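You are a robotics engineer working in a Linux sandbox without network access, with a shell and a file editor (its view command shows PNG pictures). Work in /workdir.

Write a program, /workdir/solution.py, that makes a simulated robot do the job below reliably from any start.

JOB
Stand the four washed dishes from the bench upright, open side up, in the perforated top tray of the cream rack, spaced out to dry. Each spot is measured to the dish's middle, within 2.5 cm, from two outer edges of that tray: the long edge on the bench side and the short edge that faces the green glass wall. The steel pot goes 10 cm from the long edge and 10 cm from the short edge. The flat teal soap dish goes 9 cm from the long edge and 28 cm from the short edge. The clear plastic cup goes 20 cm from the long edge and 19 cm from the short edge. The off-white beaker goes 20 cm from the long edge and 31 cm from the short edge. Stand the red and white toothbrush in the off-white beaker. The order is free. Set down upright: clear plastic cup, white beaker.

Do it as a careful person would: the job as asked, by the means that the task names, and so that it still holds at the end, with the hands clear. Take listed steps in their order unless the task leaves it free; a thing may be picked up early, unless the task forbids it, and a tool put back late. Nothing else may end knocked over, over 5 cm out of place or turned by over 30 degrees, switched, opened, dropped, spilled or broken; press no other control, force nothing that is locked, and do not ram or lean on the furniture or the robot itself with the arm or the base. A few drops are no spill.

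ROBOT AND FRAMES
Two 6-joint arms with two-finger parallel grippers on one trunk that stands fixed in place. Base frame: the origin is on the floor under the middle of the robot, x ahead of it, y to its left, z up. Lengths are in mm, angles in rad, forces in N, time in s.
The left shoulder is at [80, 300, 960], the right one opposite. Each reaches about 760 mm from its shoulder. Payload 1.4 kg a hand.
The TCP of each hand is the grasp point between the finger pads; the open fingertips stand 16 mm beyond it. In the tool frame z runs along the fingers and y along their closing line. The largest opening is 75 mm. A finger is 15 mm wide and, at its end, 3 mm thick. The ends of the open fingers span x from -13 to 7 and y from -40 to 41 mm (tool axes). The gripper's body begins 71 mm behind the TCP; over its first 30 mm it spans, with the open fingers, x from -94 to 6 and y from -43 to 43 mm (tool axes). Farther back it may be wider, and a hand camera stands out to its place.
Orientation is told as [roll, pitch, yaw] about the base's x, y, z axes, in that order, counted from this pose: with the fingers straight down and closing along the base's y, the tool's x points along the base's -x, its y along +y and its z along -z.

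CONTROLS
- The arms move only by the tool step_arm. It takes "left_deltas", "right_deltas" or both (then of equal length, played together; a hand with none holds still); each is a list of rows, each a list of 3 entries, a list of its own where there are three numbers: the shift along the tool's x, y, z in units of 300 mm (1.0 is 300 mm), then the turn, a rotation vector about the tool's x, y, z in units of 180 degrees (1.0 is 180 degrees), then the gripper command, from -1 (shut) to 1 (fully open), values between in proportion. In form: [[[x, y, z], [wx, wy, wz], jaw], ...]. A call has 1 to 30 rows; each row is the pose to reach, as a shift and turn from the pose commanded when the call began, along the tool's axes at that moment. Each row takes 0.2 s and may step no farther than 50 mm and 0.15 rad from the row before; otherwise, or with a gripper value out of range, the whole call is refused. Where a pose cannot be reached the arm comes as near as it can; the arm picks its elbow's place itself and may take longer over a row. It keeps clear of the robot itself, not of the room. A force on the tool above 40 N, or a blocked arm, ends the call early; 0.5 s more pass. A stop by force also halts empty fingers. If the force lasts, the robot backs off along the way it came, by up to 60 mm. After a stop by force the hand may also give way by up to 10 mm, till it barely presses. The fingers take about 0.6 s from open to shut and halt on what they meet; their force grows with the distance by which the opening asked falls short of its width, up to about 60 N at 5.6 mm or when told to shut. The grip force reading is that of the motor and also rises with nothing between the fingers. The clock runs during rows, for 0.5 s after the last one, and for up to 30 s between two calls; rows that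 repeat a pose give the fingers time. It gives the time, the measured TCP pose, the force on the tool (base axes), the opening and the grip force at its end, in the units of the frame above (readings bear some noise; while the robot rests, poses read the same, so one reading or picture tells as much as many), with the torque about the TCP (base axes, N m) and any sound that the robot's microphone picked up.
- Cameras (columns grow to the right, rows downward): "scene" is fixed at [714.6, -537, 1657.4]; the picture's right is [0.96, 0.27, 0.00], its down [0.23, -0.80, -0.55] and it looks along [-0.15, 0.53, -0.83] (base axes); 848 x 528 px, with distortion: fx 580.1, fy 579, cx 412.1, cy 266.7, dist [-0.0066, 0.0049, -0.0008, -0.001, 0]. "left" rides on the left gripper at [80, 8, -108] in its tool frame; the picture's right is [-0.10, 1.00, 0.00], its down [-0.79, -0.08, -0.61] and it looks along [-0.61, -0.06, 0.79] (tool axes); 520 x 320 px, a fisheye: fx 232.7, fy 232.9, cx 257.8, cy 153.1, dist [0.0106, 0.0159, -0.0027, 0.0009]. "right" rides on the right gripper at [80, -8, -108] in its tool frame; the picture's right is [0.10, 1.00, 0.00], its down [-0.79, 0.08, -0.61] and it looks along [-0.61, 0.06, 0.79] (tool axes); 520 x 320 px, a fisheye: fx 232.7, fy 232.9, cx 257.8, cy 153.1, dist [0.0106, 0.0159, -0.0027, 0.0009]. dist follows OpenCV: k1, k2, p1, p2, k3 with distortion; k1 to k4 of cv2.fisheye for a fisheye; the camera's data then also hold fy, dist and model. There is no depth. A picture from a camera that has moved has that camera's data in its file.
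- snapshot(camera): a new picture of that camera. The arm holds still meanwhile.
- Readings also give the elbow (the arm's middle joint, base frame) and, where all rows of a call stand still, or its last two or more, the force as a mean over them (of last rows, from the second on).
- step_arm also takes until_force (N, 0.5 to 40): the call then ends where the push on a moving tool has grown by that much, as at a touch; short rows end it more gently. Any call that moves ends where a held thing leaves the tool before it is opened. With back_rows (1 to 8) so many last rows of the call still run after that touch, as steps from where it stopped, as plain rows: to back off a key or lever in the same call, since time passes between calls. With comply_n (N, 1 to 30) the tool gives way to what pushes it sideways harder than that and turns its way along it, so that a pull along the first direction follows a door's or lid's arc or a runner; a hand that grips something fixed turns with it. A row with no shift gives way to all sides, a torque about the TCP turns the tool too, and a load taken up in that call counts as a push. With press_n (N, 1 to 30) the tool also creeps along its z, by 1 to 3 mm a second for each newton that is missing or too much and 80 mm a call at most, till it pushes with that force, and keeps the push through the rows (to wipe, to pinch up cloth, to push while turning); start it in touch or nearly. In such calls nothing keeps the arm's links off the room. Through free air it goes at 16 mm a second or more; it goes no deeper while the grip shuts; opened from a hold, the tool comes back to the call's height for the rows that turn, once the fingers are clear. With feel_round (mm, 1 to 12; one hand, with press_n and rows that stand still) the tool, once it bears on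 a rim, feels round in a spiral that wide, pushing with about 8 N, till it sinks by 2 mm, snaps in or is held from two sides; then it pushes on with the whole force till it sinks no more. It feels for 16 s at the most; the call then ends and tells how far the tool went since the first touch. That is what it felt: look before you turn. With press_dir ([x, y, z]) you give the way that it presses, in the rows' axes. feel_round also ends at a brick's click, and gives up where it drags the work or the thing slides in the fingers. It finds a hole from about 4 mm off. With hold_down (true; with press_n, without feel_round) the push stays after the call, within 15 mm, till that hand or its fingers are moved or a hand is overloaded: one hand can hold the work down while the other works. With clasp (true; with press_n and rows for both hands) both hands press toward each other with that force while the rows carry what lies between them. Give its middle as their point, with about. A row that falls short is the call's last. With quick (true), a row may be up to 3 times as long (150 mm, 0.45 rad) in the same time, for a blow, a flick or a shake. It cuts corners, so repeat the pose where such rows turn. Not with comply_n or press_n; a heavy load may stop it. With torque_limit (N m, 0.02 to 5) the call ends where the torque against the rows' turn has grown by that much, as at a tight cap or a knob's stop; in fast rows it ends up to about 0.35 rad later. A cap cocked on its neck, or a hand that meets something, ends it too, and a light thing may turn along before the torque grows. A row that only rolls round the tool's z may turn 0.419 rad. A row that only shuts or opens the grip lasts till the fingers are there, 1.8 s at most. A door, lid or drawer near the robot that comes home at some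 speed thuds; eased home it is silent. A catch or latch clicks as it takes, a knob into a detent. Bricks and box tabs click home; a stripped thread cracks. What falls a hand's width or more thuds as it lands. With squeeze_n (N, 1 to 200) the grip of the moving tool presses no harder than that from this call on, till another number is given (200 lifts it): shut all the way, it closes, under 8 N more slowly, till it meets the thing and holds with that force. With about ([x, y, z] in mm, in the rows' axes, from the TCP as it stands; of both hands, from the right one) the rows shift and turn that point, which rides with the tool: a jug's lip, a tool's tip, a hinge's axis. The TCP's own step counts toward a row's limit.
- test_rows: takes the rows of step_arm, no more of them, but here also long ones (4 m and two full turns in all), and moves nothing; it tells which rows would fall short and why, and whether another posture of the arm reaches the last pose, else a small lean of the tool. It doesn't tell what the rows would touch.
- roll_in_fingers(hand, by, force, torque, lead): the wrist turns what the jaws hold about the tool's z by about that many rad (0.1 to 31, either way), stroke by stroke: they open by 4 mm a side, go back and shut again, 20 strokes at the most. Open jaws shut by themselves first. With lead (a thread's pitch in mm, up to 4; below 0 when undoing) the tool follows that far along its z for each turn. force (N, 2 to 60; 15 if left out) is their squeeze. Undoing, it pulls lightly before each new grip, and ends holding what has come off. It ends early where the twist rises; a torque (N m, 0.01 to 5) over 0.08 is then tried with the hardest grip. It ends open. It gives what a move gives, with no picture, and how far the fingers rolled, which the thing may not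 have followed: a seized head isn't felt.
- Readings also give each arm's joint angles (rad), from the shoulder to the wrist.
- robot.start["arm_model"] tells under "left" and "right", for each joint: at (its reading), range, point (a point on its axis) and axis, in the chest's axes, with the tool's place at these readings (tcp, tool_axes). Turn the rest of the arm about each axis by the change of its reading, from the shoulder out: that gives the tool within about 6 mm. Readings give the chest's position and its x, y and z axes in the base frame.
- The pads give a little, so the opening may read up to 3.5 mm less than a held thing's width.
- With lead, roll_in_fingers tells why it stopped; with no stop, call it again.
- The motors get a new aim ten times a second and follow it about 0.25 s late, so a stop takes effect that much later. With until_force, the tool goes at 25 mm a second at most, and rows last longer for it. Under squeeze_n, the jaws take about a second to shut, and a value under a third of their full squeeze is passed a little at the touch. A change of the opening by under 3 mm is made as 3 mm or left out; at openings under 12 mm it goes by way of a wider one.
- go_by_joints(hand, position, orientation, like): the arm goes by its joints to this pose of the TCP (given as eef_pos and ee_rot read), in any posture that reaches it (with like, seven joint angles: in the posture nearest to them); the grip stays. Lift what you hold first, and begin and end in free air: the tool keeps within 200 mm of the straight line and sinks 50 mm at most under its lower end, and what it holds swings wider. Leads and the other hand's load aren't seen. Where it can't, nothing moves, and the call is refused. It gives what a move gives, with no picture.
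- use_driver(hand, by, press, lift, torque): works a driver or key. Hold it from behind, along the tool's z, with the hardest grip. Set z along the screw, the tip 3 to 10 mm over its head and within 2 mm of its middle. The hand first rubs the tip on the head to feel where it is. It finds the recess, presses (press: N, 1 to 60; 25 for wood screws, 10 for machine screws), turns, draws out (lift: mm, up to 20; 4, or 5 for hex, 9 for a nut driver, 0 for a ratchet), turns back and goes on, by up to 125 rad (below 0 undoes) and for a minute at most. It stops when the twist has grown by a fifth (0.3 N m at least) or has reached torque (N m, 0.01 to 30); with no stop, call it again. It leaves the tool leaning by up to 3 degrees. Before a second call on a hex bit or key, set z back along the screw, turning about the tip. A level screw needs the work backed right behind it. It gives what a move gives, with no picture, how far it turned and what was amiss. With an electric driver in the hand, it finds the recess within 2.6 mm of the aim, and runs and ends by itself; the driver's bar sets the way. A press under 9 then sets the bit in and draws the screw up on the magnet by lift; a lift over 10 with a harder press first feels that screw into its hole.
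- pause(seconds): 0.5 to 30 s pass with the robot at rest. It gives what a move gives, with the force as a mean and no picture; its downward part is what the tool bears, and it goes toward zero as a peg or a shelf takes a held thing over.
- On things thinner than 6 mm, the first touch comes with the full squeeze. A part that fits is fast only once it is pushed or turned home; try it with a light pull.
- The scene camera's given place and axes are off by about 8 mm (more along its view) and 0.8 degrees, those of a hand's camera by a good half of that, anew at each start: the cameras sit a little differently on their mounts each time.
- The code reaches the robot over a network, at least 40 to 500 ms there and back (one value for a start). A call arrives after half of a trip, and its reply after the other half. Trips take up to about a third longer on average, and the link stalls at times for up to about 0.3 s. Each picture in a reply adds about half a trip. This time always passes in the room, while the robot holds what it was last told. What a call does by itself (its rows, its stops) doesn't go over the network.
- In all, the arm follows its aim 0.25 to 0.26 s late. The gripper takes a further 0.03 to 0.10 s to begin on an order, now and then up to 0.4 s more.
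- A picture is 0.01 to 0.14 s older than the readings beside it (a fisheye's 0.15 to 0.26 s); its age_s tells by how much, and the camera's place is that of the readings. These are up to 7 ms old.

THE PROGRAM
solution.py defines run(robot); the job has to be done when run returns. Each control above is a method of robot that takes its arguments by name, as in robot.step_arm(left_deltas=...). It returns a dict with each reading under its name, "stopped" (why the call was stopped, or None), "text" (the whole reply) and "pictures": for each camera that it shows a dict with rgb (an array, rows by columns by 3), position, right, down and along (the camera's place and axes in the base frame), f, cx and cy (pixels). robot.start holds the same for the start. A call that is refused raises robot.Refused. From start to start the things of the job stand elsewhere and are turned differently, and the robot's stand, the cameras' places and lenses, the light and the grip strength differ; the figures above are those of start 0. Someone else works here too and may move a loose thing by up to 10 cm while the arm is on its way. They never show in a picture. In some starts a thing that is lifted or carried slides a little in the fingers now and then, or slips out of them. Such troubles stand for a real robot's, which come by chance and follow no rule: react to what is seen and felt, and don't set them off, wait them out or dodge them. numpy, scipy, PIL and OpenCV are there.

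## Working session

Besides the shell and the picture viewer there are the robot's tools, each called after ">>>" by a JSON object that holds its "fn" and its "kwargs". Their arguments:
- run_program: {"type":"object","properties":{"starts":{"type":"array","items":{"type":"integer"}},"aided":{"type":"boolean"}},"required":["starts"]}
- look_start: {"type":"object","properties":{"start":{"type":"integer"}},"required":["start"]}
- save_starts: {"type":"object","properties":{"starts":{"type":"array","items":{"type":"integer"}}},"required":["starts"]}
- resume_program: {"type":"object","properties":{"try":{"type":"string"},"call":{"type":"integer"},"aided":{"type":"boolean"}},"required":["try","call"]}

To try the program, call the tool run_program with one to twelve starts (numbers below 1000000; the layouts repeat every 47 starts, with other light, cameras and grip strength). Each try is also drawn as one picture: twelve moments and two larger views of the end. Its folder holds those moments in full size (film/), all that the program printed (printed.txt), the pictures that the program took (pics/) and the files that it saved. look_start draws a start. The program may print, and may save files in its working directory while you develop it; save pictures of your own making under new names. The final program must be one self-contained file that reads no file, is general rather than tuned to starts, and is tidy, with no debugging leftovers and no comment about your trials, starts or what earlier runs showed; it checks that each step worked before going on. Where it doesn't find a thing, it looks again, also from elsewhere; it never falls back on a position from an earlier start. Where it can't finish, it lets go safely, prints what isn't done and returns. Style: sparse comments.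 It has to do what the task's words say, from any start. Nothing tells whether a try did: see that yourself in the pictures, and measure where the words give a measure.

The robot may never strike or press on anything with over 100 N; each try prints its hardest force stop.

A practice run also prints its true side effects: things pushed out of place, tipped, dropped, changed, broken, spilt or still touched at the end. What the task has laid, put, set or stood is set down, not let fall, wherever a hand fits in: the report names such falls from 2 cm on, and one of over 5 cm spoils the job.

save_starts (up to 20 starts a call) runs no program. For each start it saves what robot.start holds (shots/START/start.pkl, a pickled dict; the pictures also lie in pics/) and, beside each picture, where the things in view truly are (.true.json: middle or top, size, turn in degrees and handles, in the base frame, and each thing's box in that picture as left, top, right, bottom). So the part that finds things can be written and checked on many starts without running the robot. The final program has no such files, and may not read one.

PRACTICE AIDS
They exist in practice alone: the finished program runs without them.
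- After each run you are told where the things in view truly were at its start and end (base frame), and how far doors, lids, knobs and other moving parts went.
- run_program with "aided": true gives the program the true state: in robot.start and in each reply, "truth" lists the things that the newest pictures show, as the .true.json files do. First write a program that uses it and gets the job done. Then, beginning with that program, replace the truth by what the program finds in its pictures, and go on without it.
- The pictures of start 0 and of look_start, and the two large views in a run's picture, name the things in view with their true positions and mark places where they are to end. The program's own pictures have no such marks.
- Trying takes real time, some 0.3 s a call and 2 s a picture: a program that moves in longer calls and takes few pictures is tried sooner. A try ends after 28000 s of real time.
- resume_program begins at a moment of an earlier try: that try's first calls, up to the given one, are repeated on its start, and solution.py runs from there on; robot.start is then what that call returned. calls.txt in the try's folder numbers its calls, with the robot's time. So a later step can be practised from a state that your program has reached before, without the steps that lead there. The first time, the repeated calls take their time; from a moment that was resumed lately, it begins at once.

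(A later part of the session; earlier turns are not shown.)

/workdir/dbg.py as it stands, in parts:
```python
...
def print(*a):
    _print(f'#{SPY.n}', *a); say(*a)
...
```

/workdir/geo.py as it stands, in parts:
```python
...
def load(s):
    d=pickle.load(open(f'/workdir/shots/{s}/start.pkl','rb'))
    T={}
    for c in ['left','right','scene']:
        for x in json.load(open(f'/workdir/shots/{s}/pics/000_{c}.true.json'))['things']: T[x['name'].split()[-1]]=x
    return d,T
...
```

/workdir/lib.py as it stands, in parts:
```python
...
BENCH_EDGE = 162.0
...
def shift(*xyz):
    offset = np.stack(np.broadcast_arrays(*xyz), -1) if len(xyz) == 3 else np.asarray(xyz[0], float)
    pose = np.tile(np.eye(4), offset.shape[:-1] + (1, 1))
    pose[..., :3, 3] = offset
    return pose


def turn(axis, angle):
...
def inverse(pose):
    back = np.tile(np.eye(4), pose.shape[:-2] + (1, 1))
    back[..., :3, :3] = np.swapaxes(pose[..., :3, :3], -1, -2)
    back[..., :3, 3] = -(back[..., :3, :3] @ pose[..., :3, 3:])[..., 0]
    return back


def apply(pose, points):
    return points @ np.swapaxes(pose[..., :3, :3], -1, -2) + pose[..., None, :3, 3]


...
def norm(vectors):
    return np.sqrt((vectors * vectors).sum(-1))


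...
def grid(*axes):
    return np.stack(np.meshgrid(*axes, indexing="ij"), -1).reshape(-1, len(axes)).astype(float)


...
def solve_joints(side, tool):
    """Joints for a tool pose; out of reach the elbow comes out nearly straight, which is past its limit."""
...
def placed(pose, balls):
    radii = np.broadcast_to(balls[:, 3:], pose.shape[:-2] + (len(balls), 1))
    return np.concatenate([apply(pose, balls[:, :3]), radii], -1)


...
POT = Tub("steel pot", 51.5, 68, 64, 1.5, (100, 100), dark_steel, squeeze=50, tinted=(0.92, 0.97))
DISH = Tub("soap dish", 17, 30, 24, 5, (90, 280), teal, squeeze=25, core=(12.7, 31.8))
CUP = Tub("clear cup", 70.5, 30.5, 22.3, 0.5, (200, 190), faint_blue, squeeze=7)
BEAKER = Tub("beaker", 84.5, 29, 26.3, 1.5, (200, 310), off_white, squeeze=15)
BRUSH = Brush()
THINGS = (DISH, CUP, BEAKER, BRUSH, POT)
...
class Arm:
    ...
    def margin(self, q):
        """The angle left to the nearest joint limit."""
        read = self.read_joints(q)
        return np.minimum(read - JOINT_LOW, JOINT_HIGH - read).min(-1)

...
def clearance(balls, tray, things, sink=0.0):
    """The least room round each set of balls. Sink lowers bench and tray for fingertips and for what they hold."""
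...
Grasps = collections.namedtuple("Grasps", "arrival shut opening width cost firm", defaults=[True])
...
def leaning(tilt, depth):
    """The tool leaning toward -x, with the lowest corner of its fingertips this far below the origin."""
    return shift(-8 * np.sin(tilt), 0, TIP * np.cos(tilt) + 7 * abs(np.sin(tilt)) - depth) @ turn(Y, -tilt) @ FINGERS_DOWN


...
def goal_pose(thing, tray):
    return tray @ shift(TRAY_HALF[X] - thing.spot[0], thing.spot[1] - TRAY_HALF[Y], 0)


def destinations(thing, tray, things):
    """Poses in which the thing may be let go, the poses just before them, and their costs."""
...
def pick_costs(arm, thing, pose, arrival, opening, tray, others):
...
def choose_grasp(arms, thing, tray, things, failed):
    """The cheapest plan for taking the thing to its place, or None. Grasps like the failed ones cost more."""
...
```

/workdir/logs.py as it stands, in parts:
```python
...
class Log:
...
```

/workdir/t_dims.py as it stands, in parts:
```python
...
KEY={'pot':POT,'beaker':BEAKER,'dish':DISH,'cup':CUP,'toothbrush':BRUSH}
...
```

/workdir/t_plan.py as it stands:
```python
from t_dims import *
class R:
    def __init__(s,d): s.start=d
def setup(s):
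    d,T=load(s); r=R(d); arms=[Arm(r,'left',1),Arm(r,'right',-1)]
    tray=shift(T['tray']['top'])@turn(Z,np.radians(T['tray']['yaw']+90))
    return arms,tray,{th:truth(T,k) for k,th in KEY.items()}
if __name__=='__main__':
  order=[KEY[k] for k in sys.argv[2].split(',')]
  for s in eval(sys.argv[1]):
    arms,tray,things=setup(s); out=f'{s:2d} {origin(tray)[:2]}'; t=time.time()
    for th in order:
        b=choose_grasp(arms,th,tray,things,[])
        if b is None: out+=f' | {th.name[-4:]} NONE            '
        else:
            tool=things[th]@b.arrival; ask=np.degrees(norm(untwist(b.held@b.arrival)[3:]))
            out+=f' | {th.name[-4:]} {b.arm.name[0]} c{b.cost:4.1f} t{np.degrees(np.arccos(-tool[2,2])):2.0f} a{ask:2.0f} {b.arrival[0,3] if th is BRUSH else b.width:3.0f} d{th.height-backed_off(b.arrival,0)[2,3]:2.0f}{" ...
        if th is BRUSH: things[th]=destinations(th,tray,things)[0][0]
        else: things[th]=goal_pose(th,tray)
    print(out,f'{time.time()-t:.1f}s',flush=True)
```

>>> {"fn": "run_program", "kwargs": {"starts": [1414,1466,1525,1574,1623,1673,1723,1772,1828,1879], "aided": true}}

```text
start 1414: the program ran to its end; ended at 329 s after 199 calls; force stops 0; side effects: none; picture: runs/015_start1414/film.png
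truly, at the start (base frame, mm): steel pot middle [678.0, -260.0, 826.0], turned -90.0 degrees; top rack tray top [390.0, -50.0, 820.0], turned -90.0 degrees; soap dish middle [646.0, 159.0, 808.0], turned -90.0 degrees; clear dosing cup middle [647.0, -110.0, 835.0], turned -90.0 degrees; white beaker middle [687.0, 30.0, 843.0], turned 156.0 degrees; old toothbrush middle [665.0, -47.0, 805.0], turned -90.0 degrees; yellow bench drawer middle [754.0, -347.0, 669.0], slid to 0.0 (shut 0.0, open 330.0); green bench drawer middle [754.0, 200.0, 669.0], slid to 0.0 (shut 0.0, open 330.0)
truly, at the end (base frame, mm): steel pot middle [427.0, -140.0, 846.0], turned -44.0 degrees; top rack tray top [390.0, -50.0, 820.0], turned -90.0 degrees; soap dish middle [433.0, 38.0, 828.0], turned -91.0 degrees; clear dosing cup middle [320.0, -56.0, 855.0], turned -78.0 degrees; white beaker middle [328.0, 65.0, 863.0], turned 98.0 degrees; old toothbrush middle [344.0, 48.0, 903.0], turned 89.0 degrees
truly, parts that move: yellow bench drawer slides from 0 (shut) to 330 (open) mm: 0 at the start, 0 to 0 on the way, 0 at the end; green bench drawer slides from 0 (shut) to 330 (open) mm: 0 at the start, 0 to 0 on the way, 0 at the end
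#199 Everything is in place.
#199 time 429 cpu 41

start 1466: the program ran to its end; ended at 343 s after 200 calls; force stops 0; side effects: none; picture: runs/015_start1466/film.png
truly, at the start (base frame, mm): steel pot middle [678.0, -260.0, 826.0], turned -90.0 degrees; top rack tray top [390.0, -50.0, 820.0], turned -90.0 degrees; soap dish middle [748.0, 245.0, 808.0], turned -90.0 degrees; clear dosing cup middle [647.0, -110.0, 835.0], turned -90.0 degrees; white beaker middle [662.0, 63.0, 843.0], turned -175.0 degrees; old toothbrush middle [665.0, -47.0, 805.0], turned -90.0 degrees; yellow bench drawer middle [754.0, -347.0, 669.0], slid to 0.0 (shut 0.0, open 330.0); green bench drawer middle [754.0, 200.0, 669.0], slid to 0.0 (shut 0.0, open 330.0)
truly, at the end (base frame, mm): steel pot middle [427.0, -139.0, 846.0], turned -31.0 degrees; top rack tray top [390.0, -50.0, 820.0], turned -90.0 degrees; soap dish middle [437.0, 37.0, 828.0], turned -89.0 degrees; clear dosing cup middle [325.0, -50.0, 855.0], turned -91.0 degrees; white beaker middle [328.0, 67.0, 863.0], turned -175.0 degrees; old toothbrush middle [333.0, 43.0, 902.0], turned 77.0 degrees; frosted sliding door middle [61.0, -777.0, 1021.0], slid to 650.0 (shut 0.0, open 650.0)
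truly, parts that move: yellow bench drawer slides from 0 (shut) to 330 (open) mm: 0 at the start, 0 to 0 on the way, 0 at the end; green bench drawer slides from 0 (shut) to 330 (open) mm: 0 at the start, 0 to 0 on the way, 0 at the end; frosted sliding door slides from 0 (shut) to 650 (open) mm: 650 at the start, 650 to 650 on the way, 650 at the end
#40 the soap dish is not where it seemed to be
#200 Everything is in place.
#200 time 435 cpu 47

start 1525: the program ran to its end; ended at 356 s after 196 calls; force stops 0; side effects: none; picture: runs/015_start1525/film.png
truly, at the start (base frame, mm): steel pot middle [678.0, -260.0, 826.0], turned -90.0 degrees; top rack tray top [390.0, -50.0, 820.0], turned -90.0 degrees; soap dish middle [586.0, 135.0, 808.0], turned -90.0 degrees; clear dosing cup middle [647.0, -110.0, 835.0], turned -90.0 degrees; white beaker middle [720.0, 35.0, 843.0], turned 39.0 degrees; old toothbrush middle [665.0, -47.0, 805.0], turned -90.0 degrees; yellow bench drawer middle [754.0, -347.0, 669.0], slid to 0.0 (shut 0.0, open 330.0); green bench drawer middle [754.0, 200.0, 669.0], slid to 0.0 (shut 0.0, open 330.0)
truly, at the end (base frame, mm): steel pot middle [428.0, -139.0, 846.0], turned -33.0 degrees; top rack tray top [390.0, -50.0, 820.0], turned -90.0 degrees; soap dish middle [436.0, 37.0, 828.0], turned -41.0 degrees; clear dosing cup middle [323.0, -47.0, 855.0], turned -70.0 degrees; white beaker middle [335.0, 65.0, 863.0], turned -21.0 degrees; old toothbrush middle [350.0, 46.0, 902.0], turned 92.0 degrees
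truly, parts that move: yellow bench drawer slides from 0 (shut) to 330 (open) mm: 0 at the start, 0 to 0 on the way, 0 at the end; green bench drawer slides from 0 (shut) to 330 (open) mm: 0 at the start, 0 to 0 on the way, 0 at the end
#196 Everything is in place.
#196 time 432 cpu 41

start 1574: the program ran to its end; ended at 283 s after 166 calls; force stops 0; side effects: none; picture: runs/015_start1574/film.png
truly, at the start (base frame, mm): steel pot middle [678.0, -310.0, 826.0], turned -90.0 degrees; top rack tray top [390.0, -100.0, 820.0], turned -90.0 degrees; soap dish middle [642.0, 242.0, 808.0], turned -90.0 degrees; clear dosing cup middle [647.0, -160.0, 835.0], turned -90.0 degrees; white beaker middle [595.0, 66.0, 843.0], turned 180.0 degrees; old toothbrush middle [665.0, -97.0, 805.0], turned -90.0 degrees; yellow bench drawer middle [754.0, -397.0, 669.0], slid to 0.0 (shut 0.0, open 330.0); green bench drawer middle [754.0, 150.0, 669.0], slid to 0.0 (shut 0.0, open 330.0)
truly, at the end (base frame, mm): steel pot middle [424.0, -190.0, 846.0], turned -53.0 degrees; top rack tray top [390.0, -100.0, 820.0], turned -90.0 degrees; soap dish middle [433.0, -13.0, 828.0], turned -90.0 degrees; clear dosing cup middle [324.0, -101.0, 855.0], turned -93.0 degrees; white beaker middle [325.0, 17.0, 863.0], turned 180.0 degrees; old toothbrush middle [735.0, -71.0, 805.0], turned -90.0 degrees
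truly, parts that move: yellow bench drawer slides from 0 (shut) to 330 (open) mm: 0 at the start, 0 to 0 on the way, 0 at the end; green bench drawer slides from 0 (shut) to 330 (open) mm: 0 at the start, 0 to 0 on the way, 0 at the end
#126 the toothbrush has been moved
#166 Not in place: toothbrush
#166 time 359 cpu 41

start 1623: the program ran to its end; ended at 292 s after 192 calls; force stops 0; side effects: none; picture: runs/015_start1623/film.png
truly, at the start (base frame, mm): steel pot middle [678.0, -310.0, 826.0], turned -90.0 degrees; top rack tray top [390.0, -100.0, 820.0], turned -90.0 degrees; soap dish middle [679.0, 130.0, 808.0], turned -90.0 degrees; clear dosing cup middle [647.0, -160.0, 835.0], turned -90.0 degrees; white beaker middle [596.0, -33.0, 843.0], turned 32.0 degrees; old toothbrush middle [665.0, -97.0, 805.0], turned -90.0 degrees; yellow bench drawer middle [754.0, -397.0, 669.0], slid to 0.0 (shut 0.0, open 330.0); green bench drawer middle [754.0, 150.0, 669.0], slid to 0.0 (shut 0.0, open 330.0)
truly, at the end (base frame, mm): steel pot middle [425.0, -192.0, 846.0], turned -42.0 degrees; top rack tray top [390.0, -100.0, 820.0], turned -90.0 degrees; soap dish middle [438.0, -15.0, 828.0], turned -89.0 degrees; clear dosing cup middle [325.0, -100.0, 855.0], turned -89.0 degrees; white beaker middle [324.0, 20.0, 863.0], turned 34.0 degrees; old toothbrush middle [310.0, 38.0, 904.0], turned -127.0 degrees
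truly, parts that move: yellow bench drawer slides from 0 (shut) to 330 (open) mm: 0 at the start, 0 to 0 on the way, 0 at the end; green bench drawer slides from 0 (shut) to 330 (open) mm: 0 at the start, 0 to 0 on the way, 0 at the end
#192 Everything is in place.
#192 time 381 cpu 42

start 1673: the program ran to its end; ended at 310 s after 188 calls; force stops 0; side effects: none; picture: runs/015_start1673/film.png
truly, at the start (base frame, mm): steel pot middle [678.0, -160.0, 826.0], turned -90.0 degrees; top rack tray top [390.0, 50.0, 820.0], turned -90.0 degrees; soap dish middle [758.0, 364.0, 808.0], turned -90.0 degrees; clear dosing cup middle [647.0, -10.0, 835.0], turned -90.0 degrees; white beaker middle [775.0, 179.0, 843.0], turned -32.0 degrees; old toothbrush middle [665.0, 53.0, 805.0], turned -90.0 degrees; green bench drawer middle [754.0, 300.0, 669.0], slid to 0.0 (shut 0.0, open 330.0); yellow bench drawer middle [754.0, -247.0, 669.0], slid to 0.0 (shut 0.0, open 330.0)
truly, at the end (base frame, mm): steel pot middle [425.0, -39.0, 846.0], turned -76.0 degrees; top rack tray top [390.0, 50.0, 820.0], turned -90.0 degrees; soap dish middle [437.0, 139.0, 828.0], turned -89.0 degrees; clear dosing cup middle [322.0, 47.0, 855.0], turned -21.0 degrees; white beaker middle [329.0, 165.0, 863.0], turned -94.0 degrees; old toothbrush middle [316.0, 145.0, 902.0], turned 30.0 degrees
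truly, parts that move: green bench drawer slides from 0 (shut) to 330 (open) mm: 0 at the start, 0 to 0 on the way, 0 at the end; yellow bench drawer slides from 0 (shut) to 330 (open) mm: 0 at the start, 0 to 0 on the way, 0 at the end; frosted sliding door slides from 0 (shut) to 650 (open) mm: 650 at the start, 650 to 650 on the way, 650 at the end
#188 Everything is in place.
#188 time 393 cpu 39

start 1723: the program ran to its end; ended at 322 s after 202 calls; force stops 0; side effects: none; picture: runs/015_start1723/film.png
truly, at the start (base frame, mm): steel pot middle [678.0, -160.0, 826.0], turned -90.0 degrees; top rack tray top [390.0, 50.0, 820.0], turned -90.0 degrees; soap dish middle [784.0, 264.0, 808.0], turned -90.0 degrees; clear dosing cup middle [647.0, -10.0, 835.0], turned -90.0 degrees; white beaker middle [591.0, 128.0, 843.0], turned -50.0 degrees; old toothbrush middle [665.0, 53.0, 805.0], turned -90.0 degrees; green bench drawer middle [754.0, 300.0, 669.0], slid to 0.0 (shut 0.0, open 330.0); yellow bench drawer middle [754.0, -247.0, 669.0], slid to 0.0 (shut 0.0, open 330.0)
truly, at the end (base frame, mm): steel pot middle [430.0, -37.0, 846.0], turned -46.0 degrees; soap dish middle [432.0, 141.0, 828.0], turned -90.0 degrees; clear dosing cup middle [324.0, 50.0, 855.0], turned -61.0 degrees; white beaker middle [333.0, 163.0, 863.0], turned -49.0 degrees; old toothbrush middle [323.0, 142.0, 903.0], turned 15.0 degrees
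truly, parts that move: green bench drawer slides from 0 (shut) to 330 (open) mm: 0 at the start, 0 to 0 on the way, 0 at the end; yellow bench drawer slides from 0 (shut) to 330 (open) mm: 0 at the start, 0 to 0 on the way, 0 at the end; frosted sliding door slides from 0 (shut) to 650 (open) mm: 650 at the start, 650 to 650 on the way, 650 at the end
#103 the beaker has been moved
#202 Everything is in place.
#202 time 427 cpu 47

start 1772: the program ran to its end; ended at 394 s after 223 calls; force stops 0; side effects: none; picture: runs/015_start1772/film.png
truly, at the start (base frame, mm): steel pot middle [678.0, -310.0, 826.0], turned -90.0 degrees; top rack tray top [390.0, -100.0, 820.0], turned -90.0 degrees; soap dish middle [745.0, 161.0, 808.0], turned -90.0 degrees; clear dosing cup middle [647.0, -160.0, 835.0], turned -90.0 degrees; white beaker middle [659.0, -41.0, 843.0], turned -97.0 degrees; old toothbrush middle [665.0, -97.0, 805.0], turned -90.0 degrees; yellow bench drawer middle [754.0, -397.0, 669.0], slid to 0.0 (shut 0.0, open 330.0); green bench drawer middle [754.0, 150.0, 669.0], slid to 0.0 (shut 0.0, open 330.0)
truly, at the end (base frame, mm): steel pot middle [427.0, -191.0, 846.0], turned -40.0 degrees; top rack tray top [390.0, -100.0, 820.0], turned -90.0 degrees; soap dish middle [439.0, -13.0, 828.0], turned -89.0 degrees; clear dosing cup middle [321.0, -101.0, 855.0], turned -83.0 degrees; white beaker middle [327.0, 21.0, 863.0], turned -27.0 degrees; old toothbrush middle [340.0, 0.0, 903.0], turned 84.0 degrees; frosted sliding door middle [61.0, -827.0, 1021.0], slid to 650.0 (shut 0.0, open 650.0)
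truly, parts that move: yellow bench drawer slides from 0 (shut) to 330 (open) mm: 0 at the start, 0 to 0 on the way, 0 at the end; green bench drawer slides from 0 (shut) to 330 (open) mm: 0 at the start, 0 to 0 on the way, 0 at the end; frosted sliding door slides from 0 (shut) to 650 (open) mm: 650 at the start, 650 to 650 on the way, 650 at the end
#89 the clear cup has been moved
#223 Everything is in place.
#223 time 498 cpu 48

start 1828: the program ran to its end; ended at 294 s after 191 calls; force stops 0; side effects: none; picture: runs/015_start1828/film.png
truly, at the start (base frame, mm): steel pot middle [804.0, 154.0, 826.0], turned -45.0 degrees; top rack tray top [453.0, 99.0, 820.0], turned -45.0 degrees; soap dish middle [540.0, 550.0, 808.0], turned -45.0 degrees; clear dosing cup middle [677.0, 239.0, 835.0], turned -45.0 degrees; white beaker middle [679.0, 433.0, 843.0], turned -33.0 degrees; old toothbrush middle [645.0, 296.0, 805.0], turned -45.0 degrees; green bench drawer middle [533.0, 533.0, 669.0], slid to 0.0 (shut 0.0, open 330.0)
truly, at the end (base frame, mm): steel pot middle [545.0, 58.0, 846.0], turned -88.0 degrees; top rack tray top [453.0, 99.0, 820.0], turned -45.0 degrees; soap dish middle [423.0, 192.0, 828.0], turned -46.0 degrees; clear dosing cup middle [407.0, 50.0, 855.0], turned -24.0 degrees; white beaker middle [315.0, 131.0, 863.0], turned -22.0 degrees; old toothbrush middle [334.0, 142.0, 903.0], turned 131.0 degrees; green bench drawer middle [533.0, 533.0, 669.0], slid to 0.0 (shut 0.0, open 330.0)
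truly, parts that move: green bench drawer slides from 0 (shut) to 330 (open) mm: 0 at the start, 0 to 0 on the way, 0 at the end; yellow bench drawer slides from 0 (shut) to 330 (open) mm: 0 at the start, 0 to 0 on the way, 0 at the end
#191 Everything is in place.
#191 time 393 cpu 41

start 1879: the program ran to its end; ended at 312 s after 207 calls; force stops 0; side effects: none; picture: runs/015_start1879/film.png
truly, at the start (base frame, mm): steel pot middle [678.0, -160.0, 826.0], turned -90.0 degrees; top rack tray top [390.0, 50.0, 820.0], turned -90.0 degrees; soap dish middle [777.0, 354.0, 808.0], turned -90.0 degrees; clear dosing cup middle [647.0, -10.0, 835.0], turned -90.0 degrees; white beaker middle [770.0, 126.0, 843.0], turned -57.0 degrees; old toothbrush middle [665.0, 53.0, 805.0], turned -90.0 degrees; green bench drawer middle [754.0, 300.0, 669.0], slid to 0.0 (shut 0.0, open 330.0); yellow bench drawer middle [754.0, -247.0, 669.0], slid to 0.0 (shut 0.0, open 330.0)
truly, at the end (base frame, mm): steel pot middle [427.0, -43.0, 846.0], turned -40.0 degrees; top rack tray top [390.0, 50.0, 820.0], turned -90.0 degrees; soap dish middle [436.0, 135.0, 828.0], turned -90.0 degrees; clear dosing cup middle [328.0, 53.0, 855.0], turned -2.0 degrees; white beaker middle [333.0, 167.0, 863.0], turned -128.0 degrees; old toothbrush middle [314.0, 173.0, 905.0], turned 102.0 degrees
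truly, parts that move: green bench drawer slides from 0 (shut) to 330 (open) mm: 0 at the start, 0 to 0 on the way, 0 at the end; yellow bench drawer slides from 0 (shut) to 330 (open) mm: 0 at the start, 0 to 0 on the way, 0 at the end; frosted sliding door slides from 0 (shut) to 650 (open) mm: 650 at the start, 650 to 650 on the way, 650 at the end
#73 the clear cup has been moved
#207 Everything is in place.
#207 time 405 cpu 45
```

```bash
cd /workdir; grep -E "PLAN|moved|seemed" runs/015_start1574/dbg.txt | grep -v fit | cut -c1-200; cat > t_moves.py <<'EOF'
from logs import *
for run in sorted(glob.glob('runs/01[0-9]_*/log.pkl')):
    run=run.split('/')[1]
    try: g=Log(run)
    except Exception as e: continue
    last={}
    for n in sorted(g.truths):
        r=g.reads[n]; holding=min(r['left_finger_gap'],r['right_finger_gap'])
        for k in KEY:
            if k not in g.truths[n]: continue
            c=np.array(g.truths[n][k]['centre'],float)
            if k not in last: last[k]=[c,c,False]
            first,prev,done=last[k]
            if abs(c[2]-first[2])>3: last[k][2]=True
            last[k][1]=c if not last[k][2] else prev
    for k,(a,b,_) in last.items():
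        if norm(a-b)>25: print(run,k,a[:2],'->',b[:2],(b-a)[:2],round(norm(b-a)))
EOF
python3 t_moves.py
```

```text
#38 PLAN soap dish ('left', 'cost 1.6 tilt 19 askew 0', [-42.0, -6.0, 22.0])
#65 PLAN clear cup ('right', 'cost 0.5 tilt 35 askew 0', [-1.0, -0.0, 40.0])
#95 PLAN beaker ('left', 'cost 0.3 tilt 30 askew 0', [-0.0, 0.0, 54.0])
#122 PLAN toothbrush ('right', 'cost 3.5 tilt 35 askew 0', [-40.0, 0.0, 18.0])
#126 the toothbrush has been moved
#131 PLAN toothbrush None
#131 PLAN steel pot ('right', 'cost 2.1 tilt 30 askew 0', [-50.0, 44.0, 41.0])
#166 PLAN toothbrush None
011_start1 beaker [631. 159.] -> [696. 106.] [ 65. -53.] 84
011_start105 cup [ 697. -110.] -> [ 627. -120.] [-70. -10.] 71
011_start190 beaker [747. 166.] -> [766. 259.] [19. 93.] 95
012_start105 cup [ 697. -110.] -> [ 793. -115.] [96. -5.] 96
012_start60 dish [784. 208.] -> [799. 114.] [ 15. -94.] 95
013_start148 cup [ 647. -110.] -> [ 700. -133.] [ 53. -23.] 58
014_start1005 cup [ 647. -110.] -> [ 593. -112.] [-54.  -2.] 54
015_start1466 dish [748. 245.] -> [698. 325.] [-50.  80.] 94
015_start1574 toothbrush [665. -97.] -> [735. -71.] [70. 26.] 75
015_start1723 beaker [591. 128.] -> [664. 127.] [73. -1.] 73
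015_start1772 cup [ 647. -160.] -> [ 603. -218.] [-44. -58.] 73
015_start1879 cup [647. -10.] -> [718. -24.] [ 71. -14.] 72
```

```bash
cd /workdir && cat > t_reach.py <<'EOF'
from t_plan import *
ORDER=[DISH,CUP,BEAKER,BRUSH,POT]
def reach(th,p):
    c=apply(p,np.array([[0,0,th.height/2]]))[0]; return min(norm(c-[80,300*s,960]) for s in (1,-1))
def cases(s,which,rng,count):
    arms,tray,things=setup(s)
    for i,th in enumerate(ORDER):
        if th in which:
          n=0
          while n<count:
            a=rng.uniform(0,2*np.pi); d=rng.uniform(50,100); p=shift(d*np.cos(a),d*np.sin(a),0)@things[th]
            others={k:v for k,v in things.items() if k is not th}
            b=placed(p,th.balls)
            if apply(inverse(tray),b[:,:3])[:,0].min()<BENCH_EDGE or clearance(b,tray,others,sink=60)<12: continue
            n+=1; yield arms,tray,{**others,th:p},th,d,np.degrees(a)
        things[th]=destinations(th,tray,things)[0][0] if th is BRUSH else goal_pose(th,tray)
if __name__=='__main__':
    R=collections.defaultdict(list); which=[KEY[k] for k in sys.argv[2].split(',')]
    I=collections.defaultdict(list)
    for s in eval(sys.argv[1]):
        for th,p in setup(s)[2].items(): I[th.name].append(round(reach(th,p)))
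        for arms,tray,things,th,d,a in cases(s,which,np.random.default_rng(s),int(sys.argv[3])):
            b=choose_grasp(arms,th,tray,things,[])
            R[th.name].append((round(reach(th,things[th])),'none' if b is None else 'firm' if b.firm else 'draw',s,round(d),round(a)))
    for k,v in R.items():
        print(k,'initial max',sorted(I[k])[-4:],collections.Counter(x[1] for x in v),'within 762:',collections.Counter(x[1] for x in v if x[0]<=762)); print('   ',sorted((x[0],x[2],x[3],x[4]) for x in v if x[1]=='none'))
EOF
(OMP_NUM_THREADS=1 python3 t_reach.py 'range(47)' toothbrush,pot 8 > v/p0.txt 2>&1 &) ; OMP_NUM_THREADS=1 python3 t_reach.py 'range(47)' dish,cup,beaker 6 > v/p1.txt 2>&1; sleep 5; cat v/p0.txt v/p1.txt
```

```text
toothbrush initial max [700, 700, 719, 719] Counter({'firm': 282, 'none': 94}) within 762: Counter({'firm': 282, 'none': 85})
    [(679, 42, 95, 349), (699, 31, 59, 18), (700, 4, 54, 351), (700, 37, 53, 353), (704, 22, 83, 32), (705, 16, 65, 344), (705, 28, 66, 18), (705, 40, 66, 17), (706, 21, 67, 343), (707, 22, 76, 24), (708, 0, 56, 10), (708, 14, 65, 350), (708, 17, 69, 77), (708, 21, 60, 357), (708, 23, 73, 23), (710, 4, 76, 340), (710, 27, 60, 4), (711, 11, 90, 85), (711, 14, 94, 55), (712, 35, 68, 352), (714, 4, 68, 354), (714, 22, 92, 307), (715, 3, 62, 31), (715, 10, 87, 52), (715, 15, 62, 27), (715, 28, 94, 307), (716, 31, 65, 352), (717, 26, 58, 342), (718, 41, 91, 45), (719, 16, 67, 34), (719, 18, 78, 349), (719, 28, 67, 347), (719, 32, 73, 3), (719, 38, 79, 48), (720, 10, 95, 50), (721, 29, 66, 340), (722, 5, 69, 19), (722, 18, 81, 45), (722, 20, 76, 44), (722, 33, 89, 6), (723, 9, 72, 10), (723, 35, 97, 337), (723, 46, 75, 317), (724, 3, 72, 34), (724, 12, 77, 1), (724, 13, 72, 30), (725, 29, 62, 8), (727, 31, 76, 323), (727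, 44, 71, 344), (729, 17, 73, 59), (729, 28, 98, 315), (729, 29, 75, 18), (730, 35, 79, 10), (731, 26, 86, 24), (732, 9, 89, 354), (733, 2, 89, 321), (733, 26, 76, 346), (734, 31, 92, 7), (734, 43, 92, 7), (735, 2, 84, 348), (735, 7, 90, 358), (735, 32, 84, 348), (738, 7, 91, 2), (738, 12, 93, 323), (738, 37, 85, 25), (739, 9, 92, 2), (739, 24, 54, 315), (741, 44, 96, 338), (742, 16, 90, 16), (743, 20, 90, 19), (743, 20, 99, 36), (744, 15, 94, 7), (745, 3, 99, 1), (746, 12, 94, 332), (746, 43, 95, 344), (749, 13, 97, 28), (752, 5, 100, 18), (752, 11, 60, 353), (753, 29, 93, 354), (754, 29, 98, 10), (755, 11, 56, 25), (755, 24, 52, 339), (759, 6, 60, 17), (760, 11, 96, 53), (762, 11, 81, 341), (764, 11, 75, 46), (764, 11, 89, 50), (770, 24, 67, 15), (771, 17, 59, 2), (772, 6, 82, 355), (779, 17, 100, 30), (781, 24, 86, 20), (790, 6, 93, 19), (792, 6, 99, 3)]
steel pot initial max [751, 751, 751, 751] Counter({'firm': 367, 'none': 9}) within 762: Counter({'firm': 359})
    [(804, 8, 58, 328), (806, 8, 59, 6), (808, 30, 59, 354), (812, 42, 90, 300), (819, 36, 73, 8), (836, 36, 94, 14), (836, 45, 86, 351), (838, 36, 96, 323), (839, 30, 96, 325)]
soap dish initial max [721, 724, 726, 760] Counter({'firm': 269, 'none': 13}) within 762: Counter({'firm': 261})
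    [(771, 43, 95, 344), (782, 34, 83, 87), (785, 31, 65, 352), (785, 32, 84, 348), (786, 11, 81, 341), (789, 1, 97, 52), (791, 39, 83, 339), (797, 13, 93, 311), (806, 13, 97, 28), (815, 13, 99, 328), (821, 34, 95, 317), (824, 34, 84, 328), (852, 34, 94, 1)]
clear cup initial max [658, 658, 674, 674] Counter({'firm': 277, 'draw': 5}) within 762: Counter({'firm': 277, 'draw': 5})
    []
beaker initial max [715, 716, 721, 759] Counter({'firm': 260, 'none': 16, 'draw': 6}) within 762: Counter({'firm': 260, 'draw': 2})
    [(771, 46, 75, 36), (772, 5, 97, 5), (772, 28, 98, 48), (773, 17, 66, 6), (775, 37, 63, 344), (776, 0, 92, 30), (778, 2, 91, 4), (785, 28, 91, 309), (786, 28, 84, 24), (789, 34, 92, 336), (790, 6, 95, 356), (794, 28, 80, 347), (803, 37, 94, 326), (807, 24, 62, 306), (821, 24, 80, 307), (830, 24, 82, 316)]
```

```bash
cd /workdir && cat > t_reach2.py <<'EOF'
from t_reach import *
def wide(alongs,tilts,askews,leans=[0],opening=30):
    along,tilt,askew,lean=grid(alongs,np.radians(tilts),np.radians(askews),np.radians(leans)).T
    P=np.c_[along,np.degrees(tilt),np.degrees(askew),np.degrees(lean)]
    return shift(along,0,0)@turn(Z,askew)@turn(X,lean)@leaning(tilt,0),P
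C=[]
for s in range(47):
    for arms,tray,things,th,d,a in cases(s,[BRUSH],np.random.default_rng(s),8):
        if 690<reach(th,things[th])<=765 and choose_grasp(arms,th,tray,things,[]) is None: C.append((reach(th,things[th]),s,arms,tray,things))
C.sort(key=lambda c:c[0]); pickle.dump([(r,s,tray,{k.name:v for k,v in th.items()}) for r,s,a,tray,th in C],open('/tmp/far.pkl','wb'))
A,P=wide([-70,-76,-82],np.arange(25,56,2.5),np.arange(-40,41,10),[-20,-10,0,10,20])
for r,s,arms,tray,things in C[::2]:
    others={k:v for k,v in things.items() if k is not BRUSH}; out=f'{r:.0f} {s:2d}'
    for name,m in [('flat',P[:,3]==0),('lean',P[:,3]<99)]:
        best=(np.inf,)
        for arm in arms:
            c=pick_costs(arm,BRUSH,things[BRUSH],A[m],30,tray,others)+12*np.radians(P[m,2])**2+(-70-P[m,0])/3+abs(P[m,3])/10
            i=c.argmin(); best=min(best,(c[i],P[m][i].tolist(),arm.margin(solve_joints(arm.side,things[BRUSH]@A[m][i])).round(2)))
        out+=f' | {best[0]:5.1f} {np.round(best[1]) if len(best)>1 else ""} {best[2:]}'
    print(out)
EOF
python3 t_reach2.py; python3 - <<'EOF'
import pickle
d=pickle.load(open('/workdir/shots/0/start.pkl','rb'))
print([j['range'] for j in d['arm_model']['left']['joints']] if 'joints' in d['arm_model']['left'] else d['arm_model']['left'])
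EOF
```

```text
699 31 |   7.5 [-82.  42.   0.   0.] (np.float64(0.55),) |   6.9 [-76.  28.  10. -20.] (np.float64(0.21),)
700  4 |   6.3 [-82.  42.   0.   0.] (np.float64(0.52),) |   6.3 [-82.  42.   0.   0.] (np.float64(0.52),)
705 28 |  11.9 [-82.  45.   0.   0.] (np.float64(0.59),) |   9.3 [-70.  28.  20. -20.] (np.float64(0.04),)
705 16 |  11.4 [-82.  45.   0.   0.] (np.float64(0.58),) |   9.2 [-82.  28. -10.  20.] (np.float64(0.2),)
707 22 |  14.8 [-70.  42. -40.   0.] (np.float64(0.33),) |  10.1 [-76.  28.  20. -20.] (np.float64(0.14),)
708 23 |   inf  () |  10.4 [-76.  28. -20.  20.] (np.float64(0.12),)
708 21 |   9.9 [-82.  42.   0.   0.] (np.float64(0.41),) |   9.5 [-82.  28. -20.  20.] (np.float64(0.23),)
710  4 |  14.8 [-70.  42.  40.   0.] (np.float64(0.28),) |  11.1 [-76.  28. -20.  20.] (np.float64(0.06),)
711 11 |  10.3 [-76.  38. -20.   0.] (np.float64(0.08),) |   4.7 [-70.  32.  10. -20.] (np.float64(0.21),)
712 35 |   inf  () |  11.7 [-82.  28. -20.  20.] (np.float64(0.14),)
714  4 |  15.1 [-70.  42.  40.   0.] (np.float64(0.22),) |  12.3 [-82.  28. -20.  20.] (np.float64(0.1),)
715  3 |   7.7 [-82.  42.   0.   0.] (np.float64(0.25),) |   7.4 [-82.  40.   0.  10.] (np.float64(0.4),)
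715 15 |   6.8 [-82.  42.   0.   0.] (np.float64(0.24),) |   6.8 [-82.  42.   0.   0.] (np.float64(0.24),)
717 26 |   7.1 [-82.  42.   0.   0.] (np.float64(0.21),) |   7.1 [-82.  42.   0.   0.] (np.float64(0.21),)
719 38 |   9.2 [-82.  42.  10.   0.] (np.float64(0.15),) |   8.3 [-82.  32.  10. -20.] (np.float64(0.26),)
719 18 |  14.0 [-70.  45.  40.   0.] (np.float64(0.29),) |  13.7 [-70.  42.  40. -10.] (np.float64(0.35),)
719 16 |   9.4 [-76.  45.   0.   0.] (np.float64(0.22),) |   8.5 [-82.  42.   0.  10.] (np.float64(0.45),)
721 29 |  11.1 [-82.  45.   0.   0.] (np.float64(0.31),) |  11.1 [-82.  45.   0.   0.] (np.float64(0.31),)
722  5 |   inf  () |  14.8 [-82.  32. -10.  20.] (np.float64(0.21),)
722 20 |   9.7 [-82.  42.  10.   0.] (np.float64(0.19),) |   9.3 [-76.  42.   0.  10.] (np.float64(0.28),)
723  9 |   inf  () |  15.8 [-70.  40.  40. -10.] (np.float64(0.07),)
724  3 |  11.7 [-82.  45.   0.   0.] (np.float64(0.24),) |  10.2 [-82.  42.   0.  10.] (np.float64(0.39),)
724 13 |  11.7 [-82.  45.   0.   0.] (np.float64(0.23),) |  11.7 [-82.  45.   0.   0.] (np.float64(0.23),)
727 31 |  11.7 [-82.  45.   0.   0.] (np.float64(0.15),) |  11.0 [-82.  42.   0. -10.] (np.float64(0.34),)
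729 28 |   inf  () |   inf  ()
729 17 |  16.4 [-82.  40. -20.   0.] (np.float64(0.02),) |   9.8 [-70.  40.  30. -20.] (np.float64(0.19),)
731 26 |  16.4 [-70.  45. -40.   0.] (np.float64(0.06),) |  15.3 [-70.  42. -40.  10.] (np.float64(0.12),)
733 26 |   inf  () |   inf  ()
734 43 |  14.2 [-70.  48. -40.   0.] (np.float64(0.18),) |  13.8 [-70.  42. -40.  20.] (np.float64(0.32),)
735 32 |  17.9 [-76.  45. -40.   0.] (np.float64(0.09),) |  15.5 [-70.  45. -40.  10.] (np.float64(0.23),)
735  2 |  15.4 [-70.  48. -40.   0.] (np.float64(0.17),) |  15.3 [-70.  45. -40.  10.] (np.float64(0.22),)
738 12 |   inf  () |   inf  ()
739 24 |  10.5 [-82.  42.  20.   0.] (np.float64(0.02),) |   6.0 [-70.  40. -10.  20.] (np.float64(0.13),)
741 44 |  16.6 [-76.  48.  40.   0.] (np.float64(0.17),) |  15.0 [-70.  48.  40. -10.] (np.float64(0.28),)
743 20 |  21.6 [-82.  45.  40.   0.] (np.float64(0.02),) |  16.2 [-70.  42.  40. -20.] (np.float64(0.05),)
744 15 |  14.4 [-70.  50.  40.   0.] (np.float64(0.17),) |  14.2 [-70.  48.  40. -10.] (np.float64(0.23),)
746 12 |   inf  () |   inf  ()
749 13 |   inf  () |   inf  ()
752 11 |   inf  () |  12.3 [-82.  42. -10.  20.] (np.float64(0.25),)
754 29 |   inf  () |  17.1 [-70.  48. -40.  20.] (np.float64(0.21),)
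755 24 |   inf  () |  13.3 [-82.  42.   0.  20.] (np.float64(0.13),)
760 11 |   inf  () |   inf  ()
764 11 |   inf  () |   inf  ()
{'at': [0.00681, 0.46478, 0.0, 1.62787, 1.04615, 1.57621, -0.00314], 'range': [[-2.58309, 3.01942], [-1.53589, 2.05949], [0.0, 0.0], [0.03491, 3.05433], [-1.53589, 1.53589], [0.03491, 3.10669], [-2.05949, 2.05949]], 'point': [[60.0, 300.0, -40.9], [80.0, 299.8, 0.0], [80.0, 299.8, 0.0], [198.3, 299.0, 236.0], [440.6, 297.4, 165.9], [480.3, 297.1, 92.0], [440.9, 297.6, 56.6]], 'axis': [[0.0, 0.0, -1.0], [0.0069, 1.0, 0.0], [0.0, 0.0, 0.0], [0.0069, 1.0, 0.0], [0.0069, 1.0, 0.0], [1.0, -0.0069, 0.0026], [-0.0027, -0.0054, 1.0]], 'slides': [False, False, False, False, False, False, False], 'tcp': [397.3, 298.7, -74.6], 'tool_axes': [[-0.9999, 0.01, -0.0026], [0.01, 0.9999, 0.0054], [0.0027, 0.0054, -1.0]]}
```

```bash
cd /workdir && cat > t_reach3.py <<'EOF'
from t_reach import *
import lib
def make(alongs,tilts,askews,leans,opening):
    along,tilt,askew,lean,flip=grid(alongs,np.radians(tilts),np.radians(askews),np.radians(leans),[0,np.pi]).T
    at=shift(along,0,opening/2*abs(np.sin(lean)))@turn(Z,flip); hand=turn(X,lean)@leaning(tilt,0)
    g=Grasps(at@turn(Z,askew)@hand,at@hand,opening,6,12*askew**2+abs(along+35)/20+np.maximum(-70-along,0)/3+10*abs(lean)); return g,np.c_[along,np.degrees(tilt),np.degrees(askew),np.degrees(lean)]
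C=pickle.load(open('/tmp/far.pkl','rb')); N={t.name:t for t in THINGS}; S={}
T=np.r_[-np.arange(20,56,2.5),np.arange(20,56,2.5)]
for name,args in eval(sys.argv[1]):
    g,P=make(*args); lib.grasps=lambda th:[g]; out=[]; t=time.time()
    for r,s,tray,th in C:
        if s not in S: S[s]=setup(s)[0]
        b=choose_grasp(S[s],BRUSH,tray,{N[k]:v for k,v in th.items()},[])
        out.append(None if b is None else (round(b.cost),*P[np.argmin(abs(g.arrival-b.arrival).sum((1,2)))].round().astype(int).tolist()))
    print(name,len(P),'solved',sum(o is not None for o in out),'of',len(C),'unsolved',[round(c[0]) for c,o in zip(C,out) if o is None],f'{(time.time()-t)/len(C):.1f}s'); print('   ',[o for o in out if o][::3])
EOF
(OMP_NUM_THREADS=1 python3 t_reach3.py "[('a',([-80,-75,-70,-60,-50,-35],T,range(-30,31,10),[0],28)),('b',([-80,-75,-70,-60,-50,-35],T,range(-50,51,10),[0],28))]" > v/p0.txt 2>&1 &) ; OMP_NUM_THREADS=1 python3 t_reach3.py "[('c',([-80,-75,-70,-60],T,range(-40,41,10),[-12,0,12],28)),('d',([-80,-75,-70,-60],T,range(-40,41,10),[-22,0,22],28))]" > v/p1.txt 2>&1; sleep 5; cat v/p0.txt v/p1.txt
```

```text
a 2520 solved 37 of 86 unsolved [705, 705, 706, 708, 714, 716, 718, 719, 719, 719, 722, 723, 724, 727, 729, 729, 729, 730, 731, 732, 733, 733, 735, 735, 735, 738, 738, 738, 739, 741, 742, 743, 743, 744, 745, 746, 746, 749, 752, 752, 753, 754, 755, 755, 759, 760, 762, 764, 764] 0.2s
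    [(15, -80, 42, 0, 0), (14, -35, 48, -30, 0), (14, -70, 38, -20, 0), (17, -80, 42, 0, 0), (17, -75, 38, -20, 0), (15, -80, 42, 0, 0), (17, -75, 42, 0, 0), (17, -75, 45, 10, 0), (19, -80, 45, 0, 0), (17, -80, 45, 10, 0), (17, -80, 45, 0, 0), (21, -80, 45, 0, 0), (19, -75, 45, 20, 0)]
b 3960 solved 37 of 86 unsolved [705, 705, 706, 708, 714, 716, 718, 719, 719, 719, 722, 723, 724, 727, 729, 729, 729, 730, 731, 732, 733, 733, 735, 735, 735, 738, 738, 738, 739, 741, 742, 743, 743, 744, 745, 746, 746, 749, 752, 752, 753, 754, 755, 755, 759, 760, 762, 764, 764] 0.1s
    [(15, -80, 42, 0, 0), (14, -35, 48, -30, 0), (14, -70, 38, -20, 0), (17, -80, 42, 0, 0), (17, -75, 38, -20, 0), (15, -80, 42, 0, 0), (17, -75, 42, 0, 0), (17, -75, 45, 10, 0), (19, -80, 45, 0, 0), (17, -80, 45, 10, 0), (17, -80, 45, 0, 0), (21, -80, 45, 0, 0), (19, -75, 45, 20, 0)]
c 6480 solved 75 of 86 unsolved [738, 738, 749, 753, 755, 755, 759, 760, 762, 764, 764] 0.4s
    [(15, -80, 42, 0, 0), (18, -60, 40, -30, 0), (17, -80, 32, -10, 12), (12, -70, 35, 0, -12), (17, -80, 42, 0, 0), (17, -80, 42, 0, 0), (19, -60, 40, 40, -12), (16, -80, 42, 0, 0), (14, -80, 42, 0, 0), (22, -60, 42, 40, -12), (18, -60, 42, 40, -12), (20, -80, 42, 10, -12), (23, -60, 42, 40, -12), (17, -80, 42, -10, 12), (17, -80, 45, 0, 0), (20, -80, 45, -10, 12), (23, -60, 45, 40, -12), (19, -60, 45, 40, -12), (22, -60, 45, 40, -12), (20, -70, 45, -40, 12), (21, -60, 48, -40, 12), (20, -70, 45, 40, -12), (21, -60, 48, 40, -12), (19, -70, 48, 40, -12), (21, -70, 48, 40, -12)]
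d 6480 solved 80 of 86 unsolved [733, 746, 760, 762, 764, 764] 0.3s
    [(14, -70, 28, 10, -22), (15, -70, 28, 20, -22), (13, -70, 28, -20, 22), (11, -70, 32, 10, -22), (14, -70, 28, -20, 22), (15, -70, 28, -20, 22), (16, -75, 28, -20, 22), (16, -80, 42, 0, 0), (14, -80, 42, 0, 0), (18, -80, 30, -10, 22), (19, -75, 30, -20, 22), (18, -80, 30, 10, -22), (19, -80, 30, -20, 22), (17, -80, 32, -10, 22), (17, -80, 45, 0, 0), (20, -80, 45, 0, 0), (24, -80, 32, -10, 22), (20, -60, 42, 40, -22), (23, -60, 42, 40, -22), (22, -60, 42, -40, 22), (24, -60, 45, 40, -22), (12, -70, 40, -10, 22), (21, -60, 45, 40, -22), (20, -60, 48, 40, -22), (25, -60, 48, 40, -22), (27, -75, 45, 40, -22), (17, -75, 42, -10, 22)]
```

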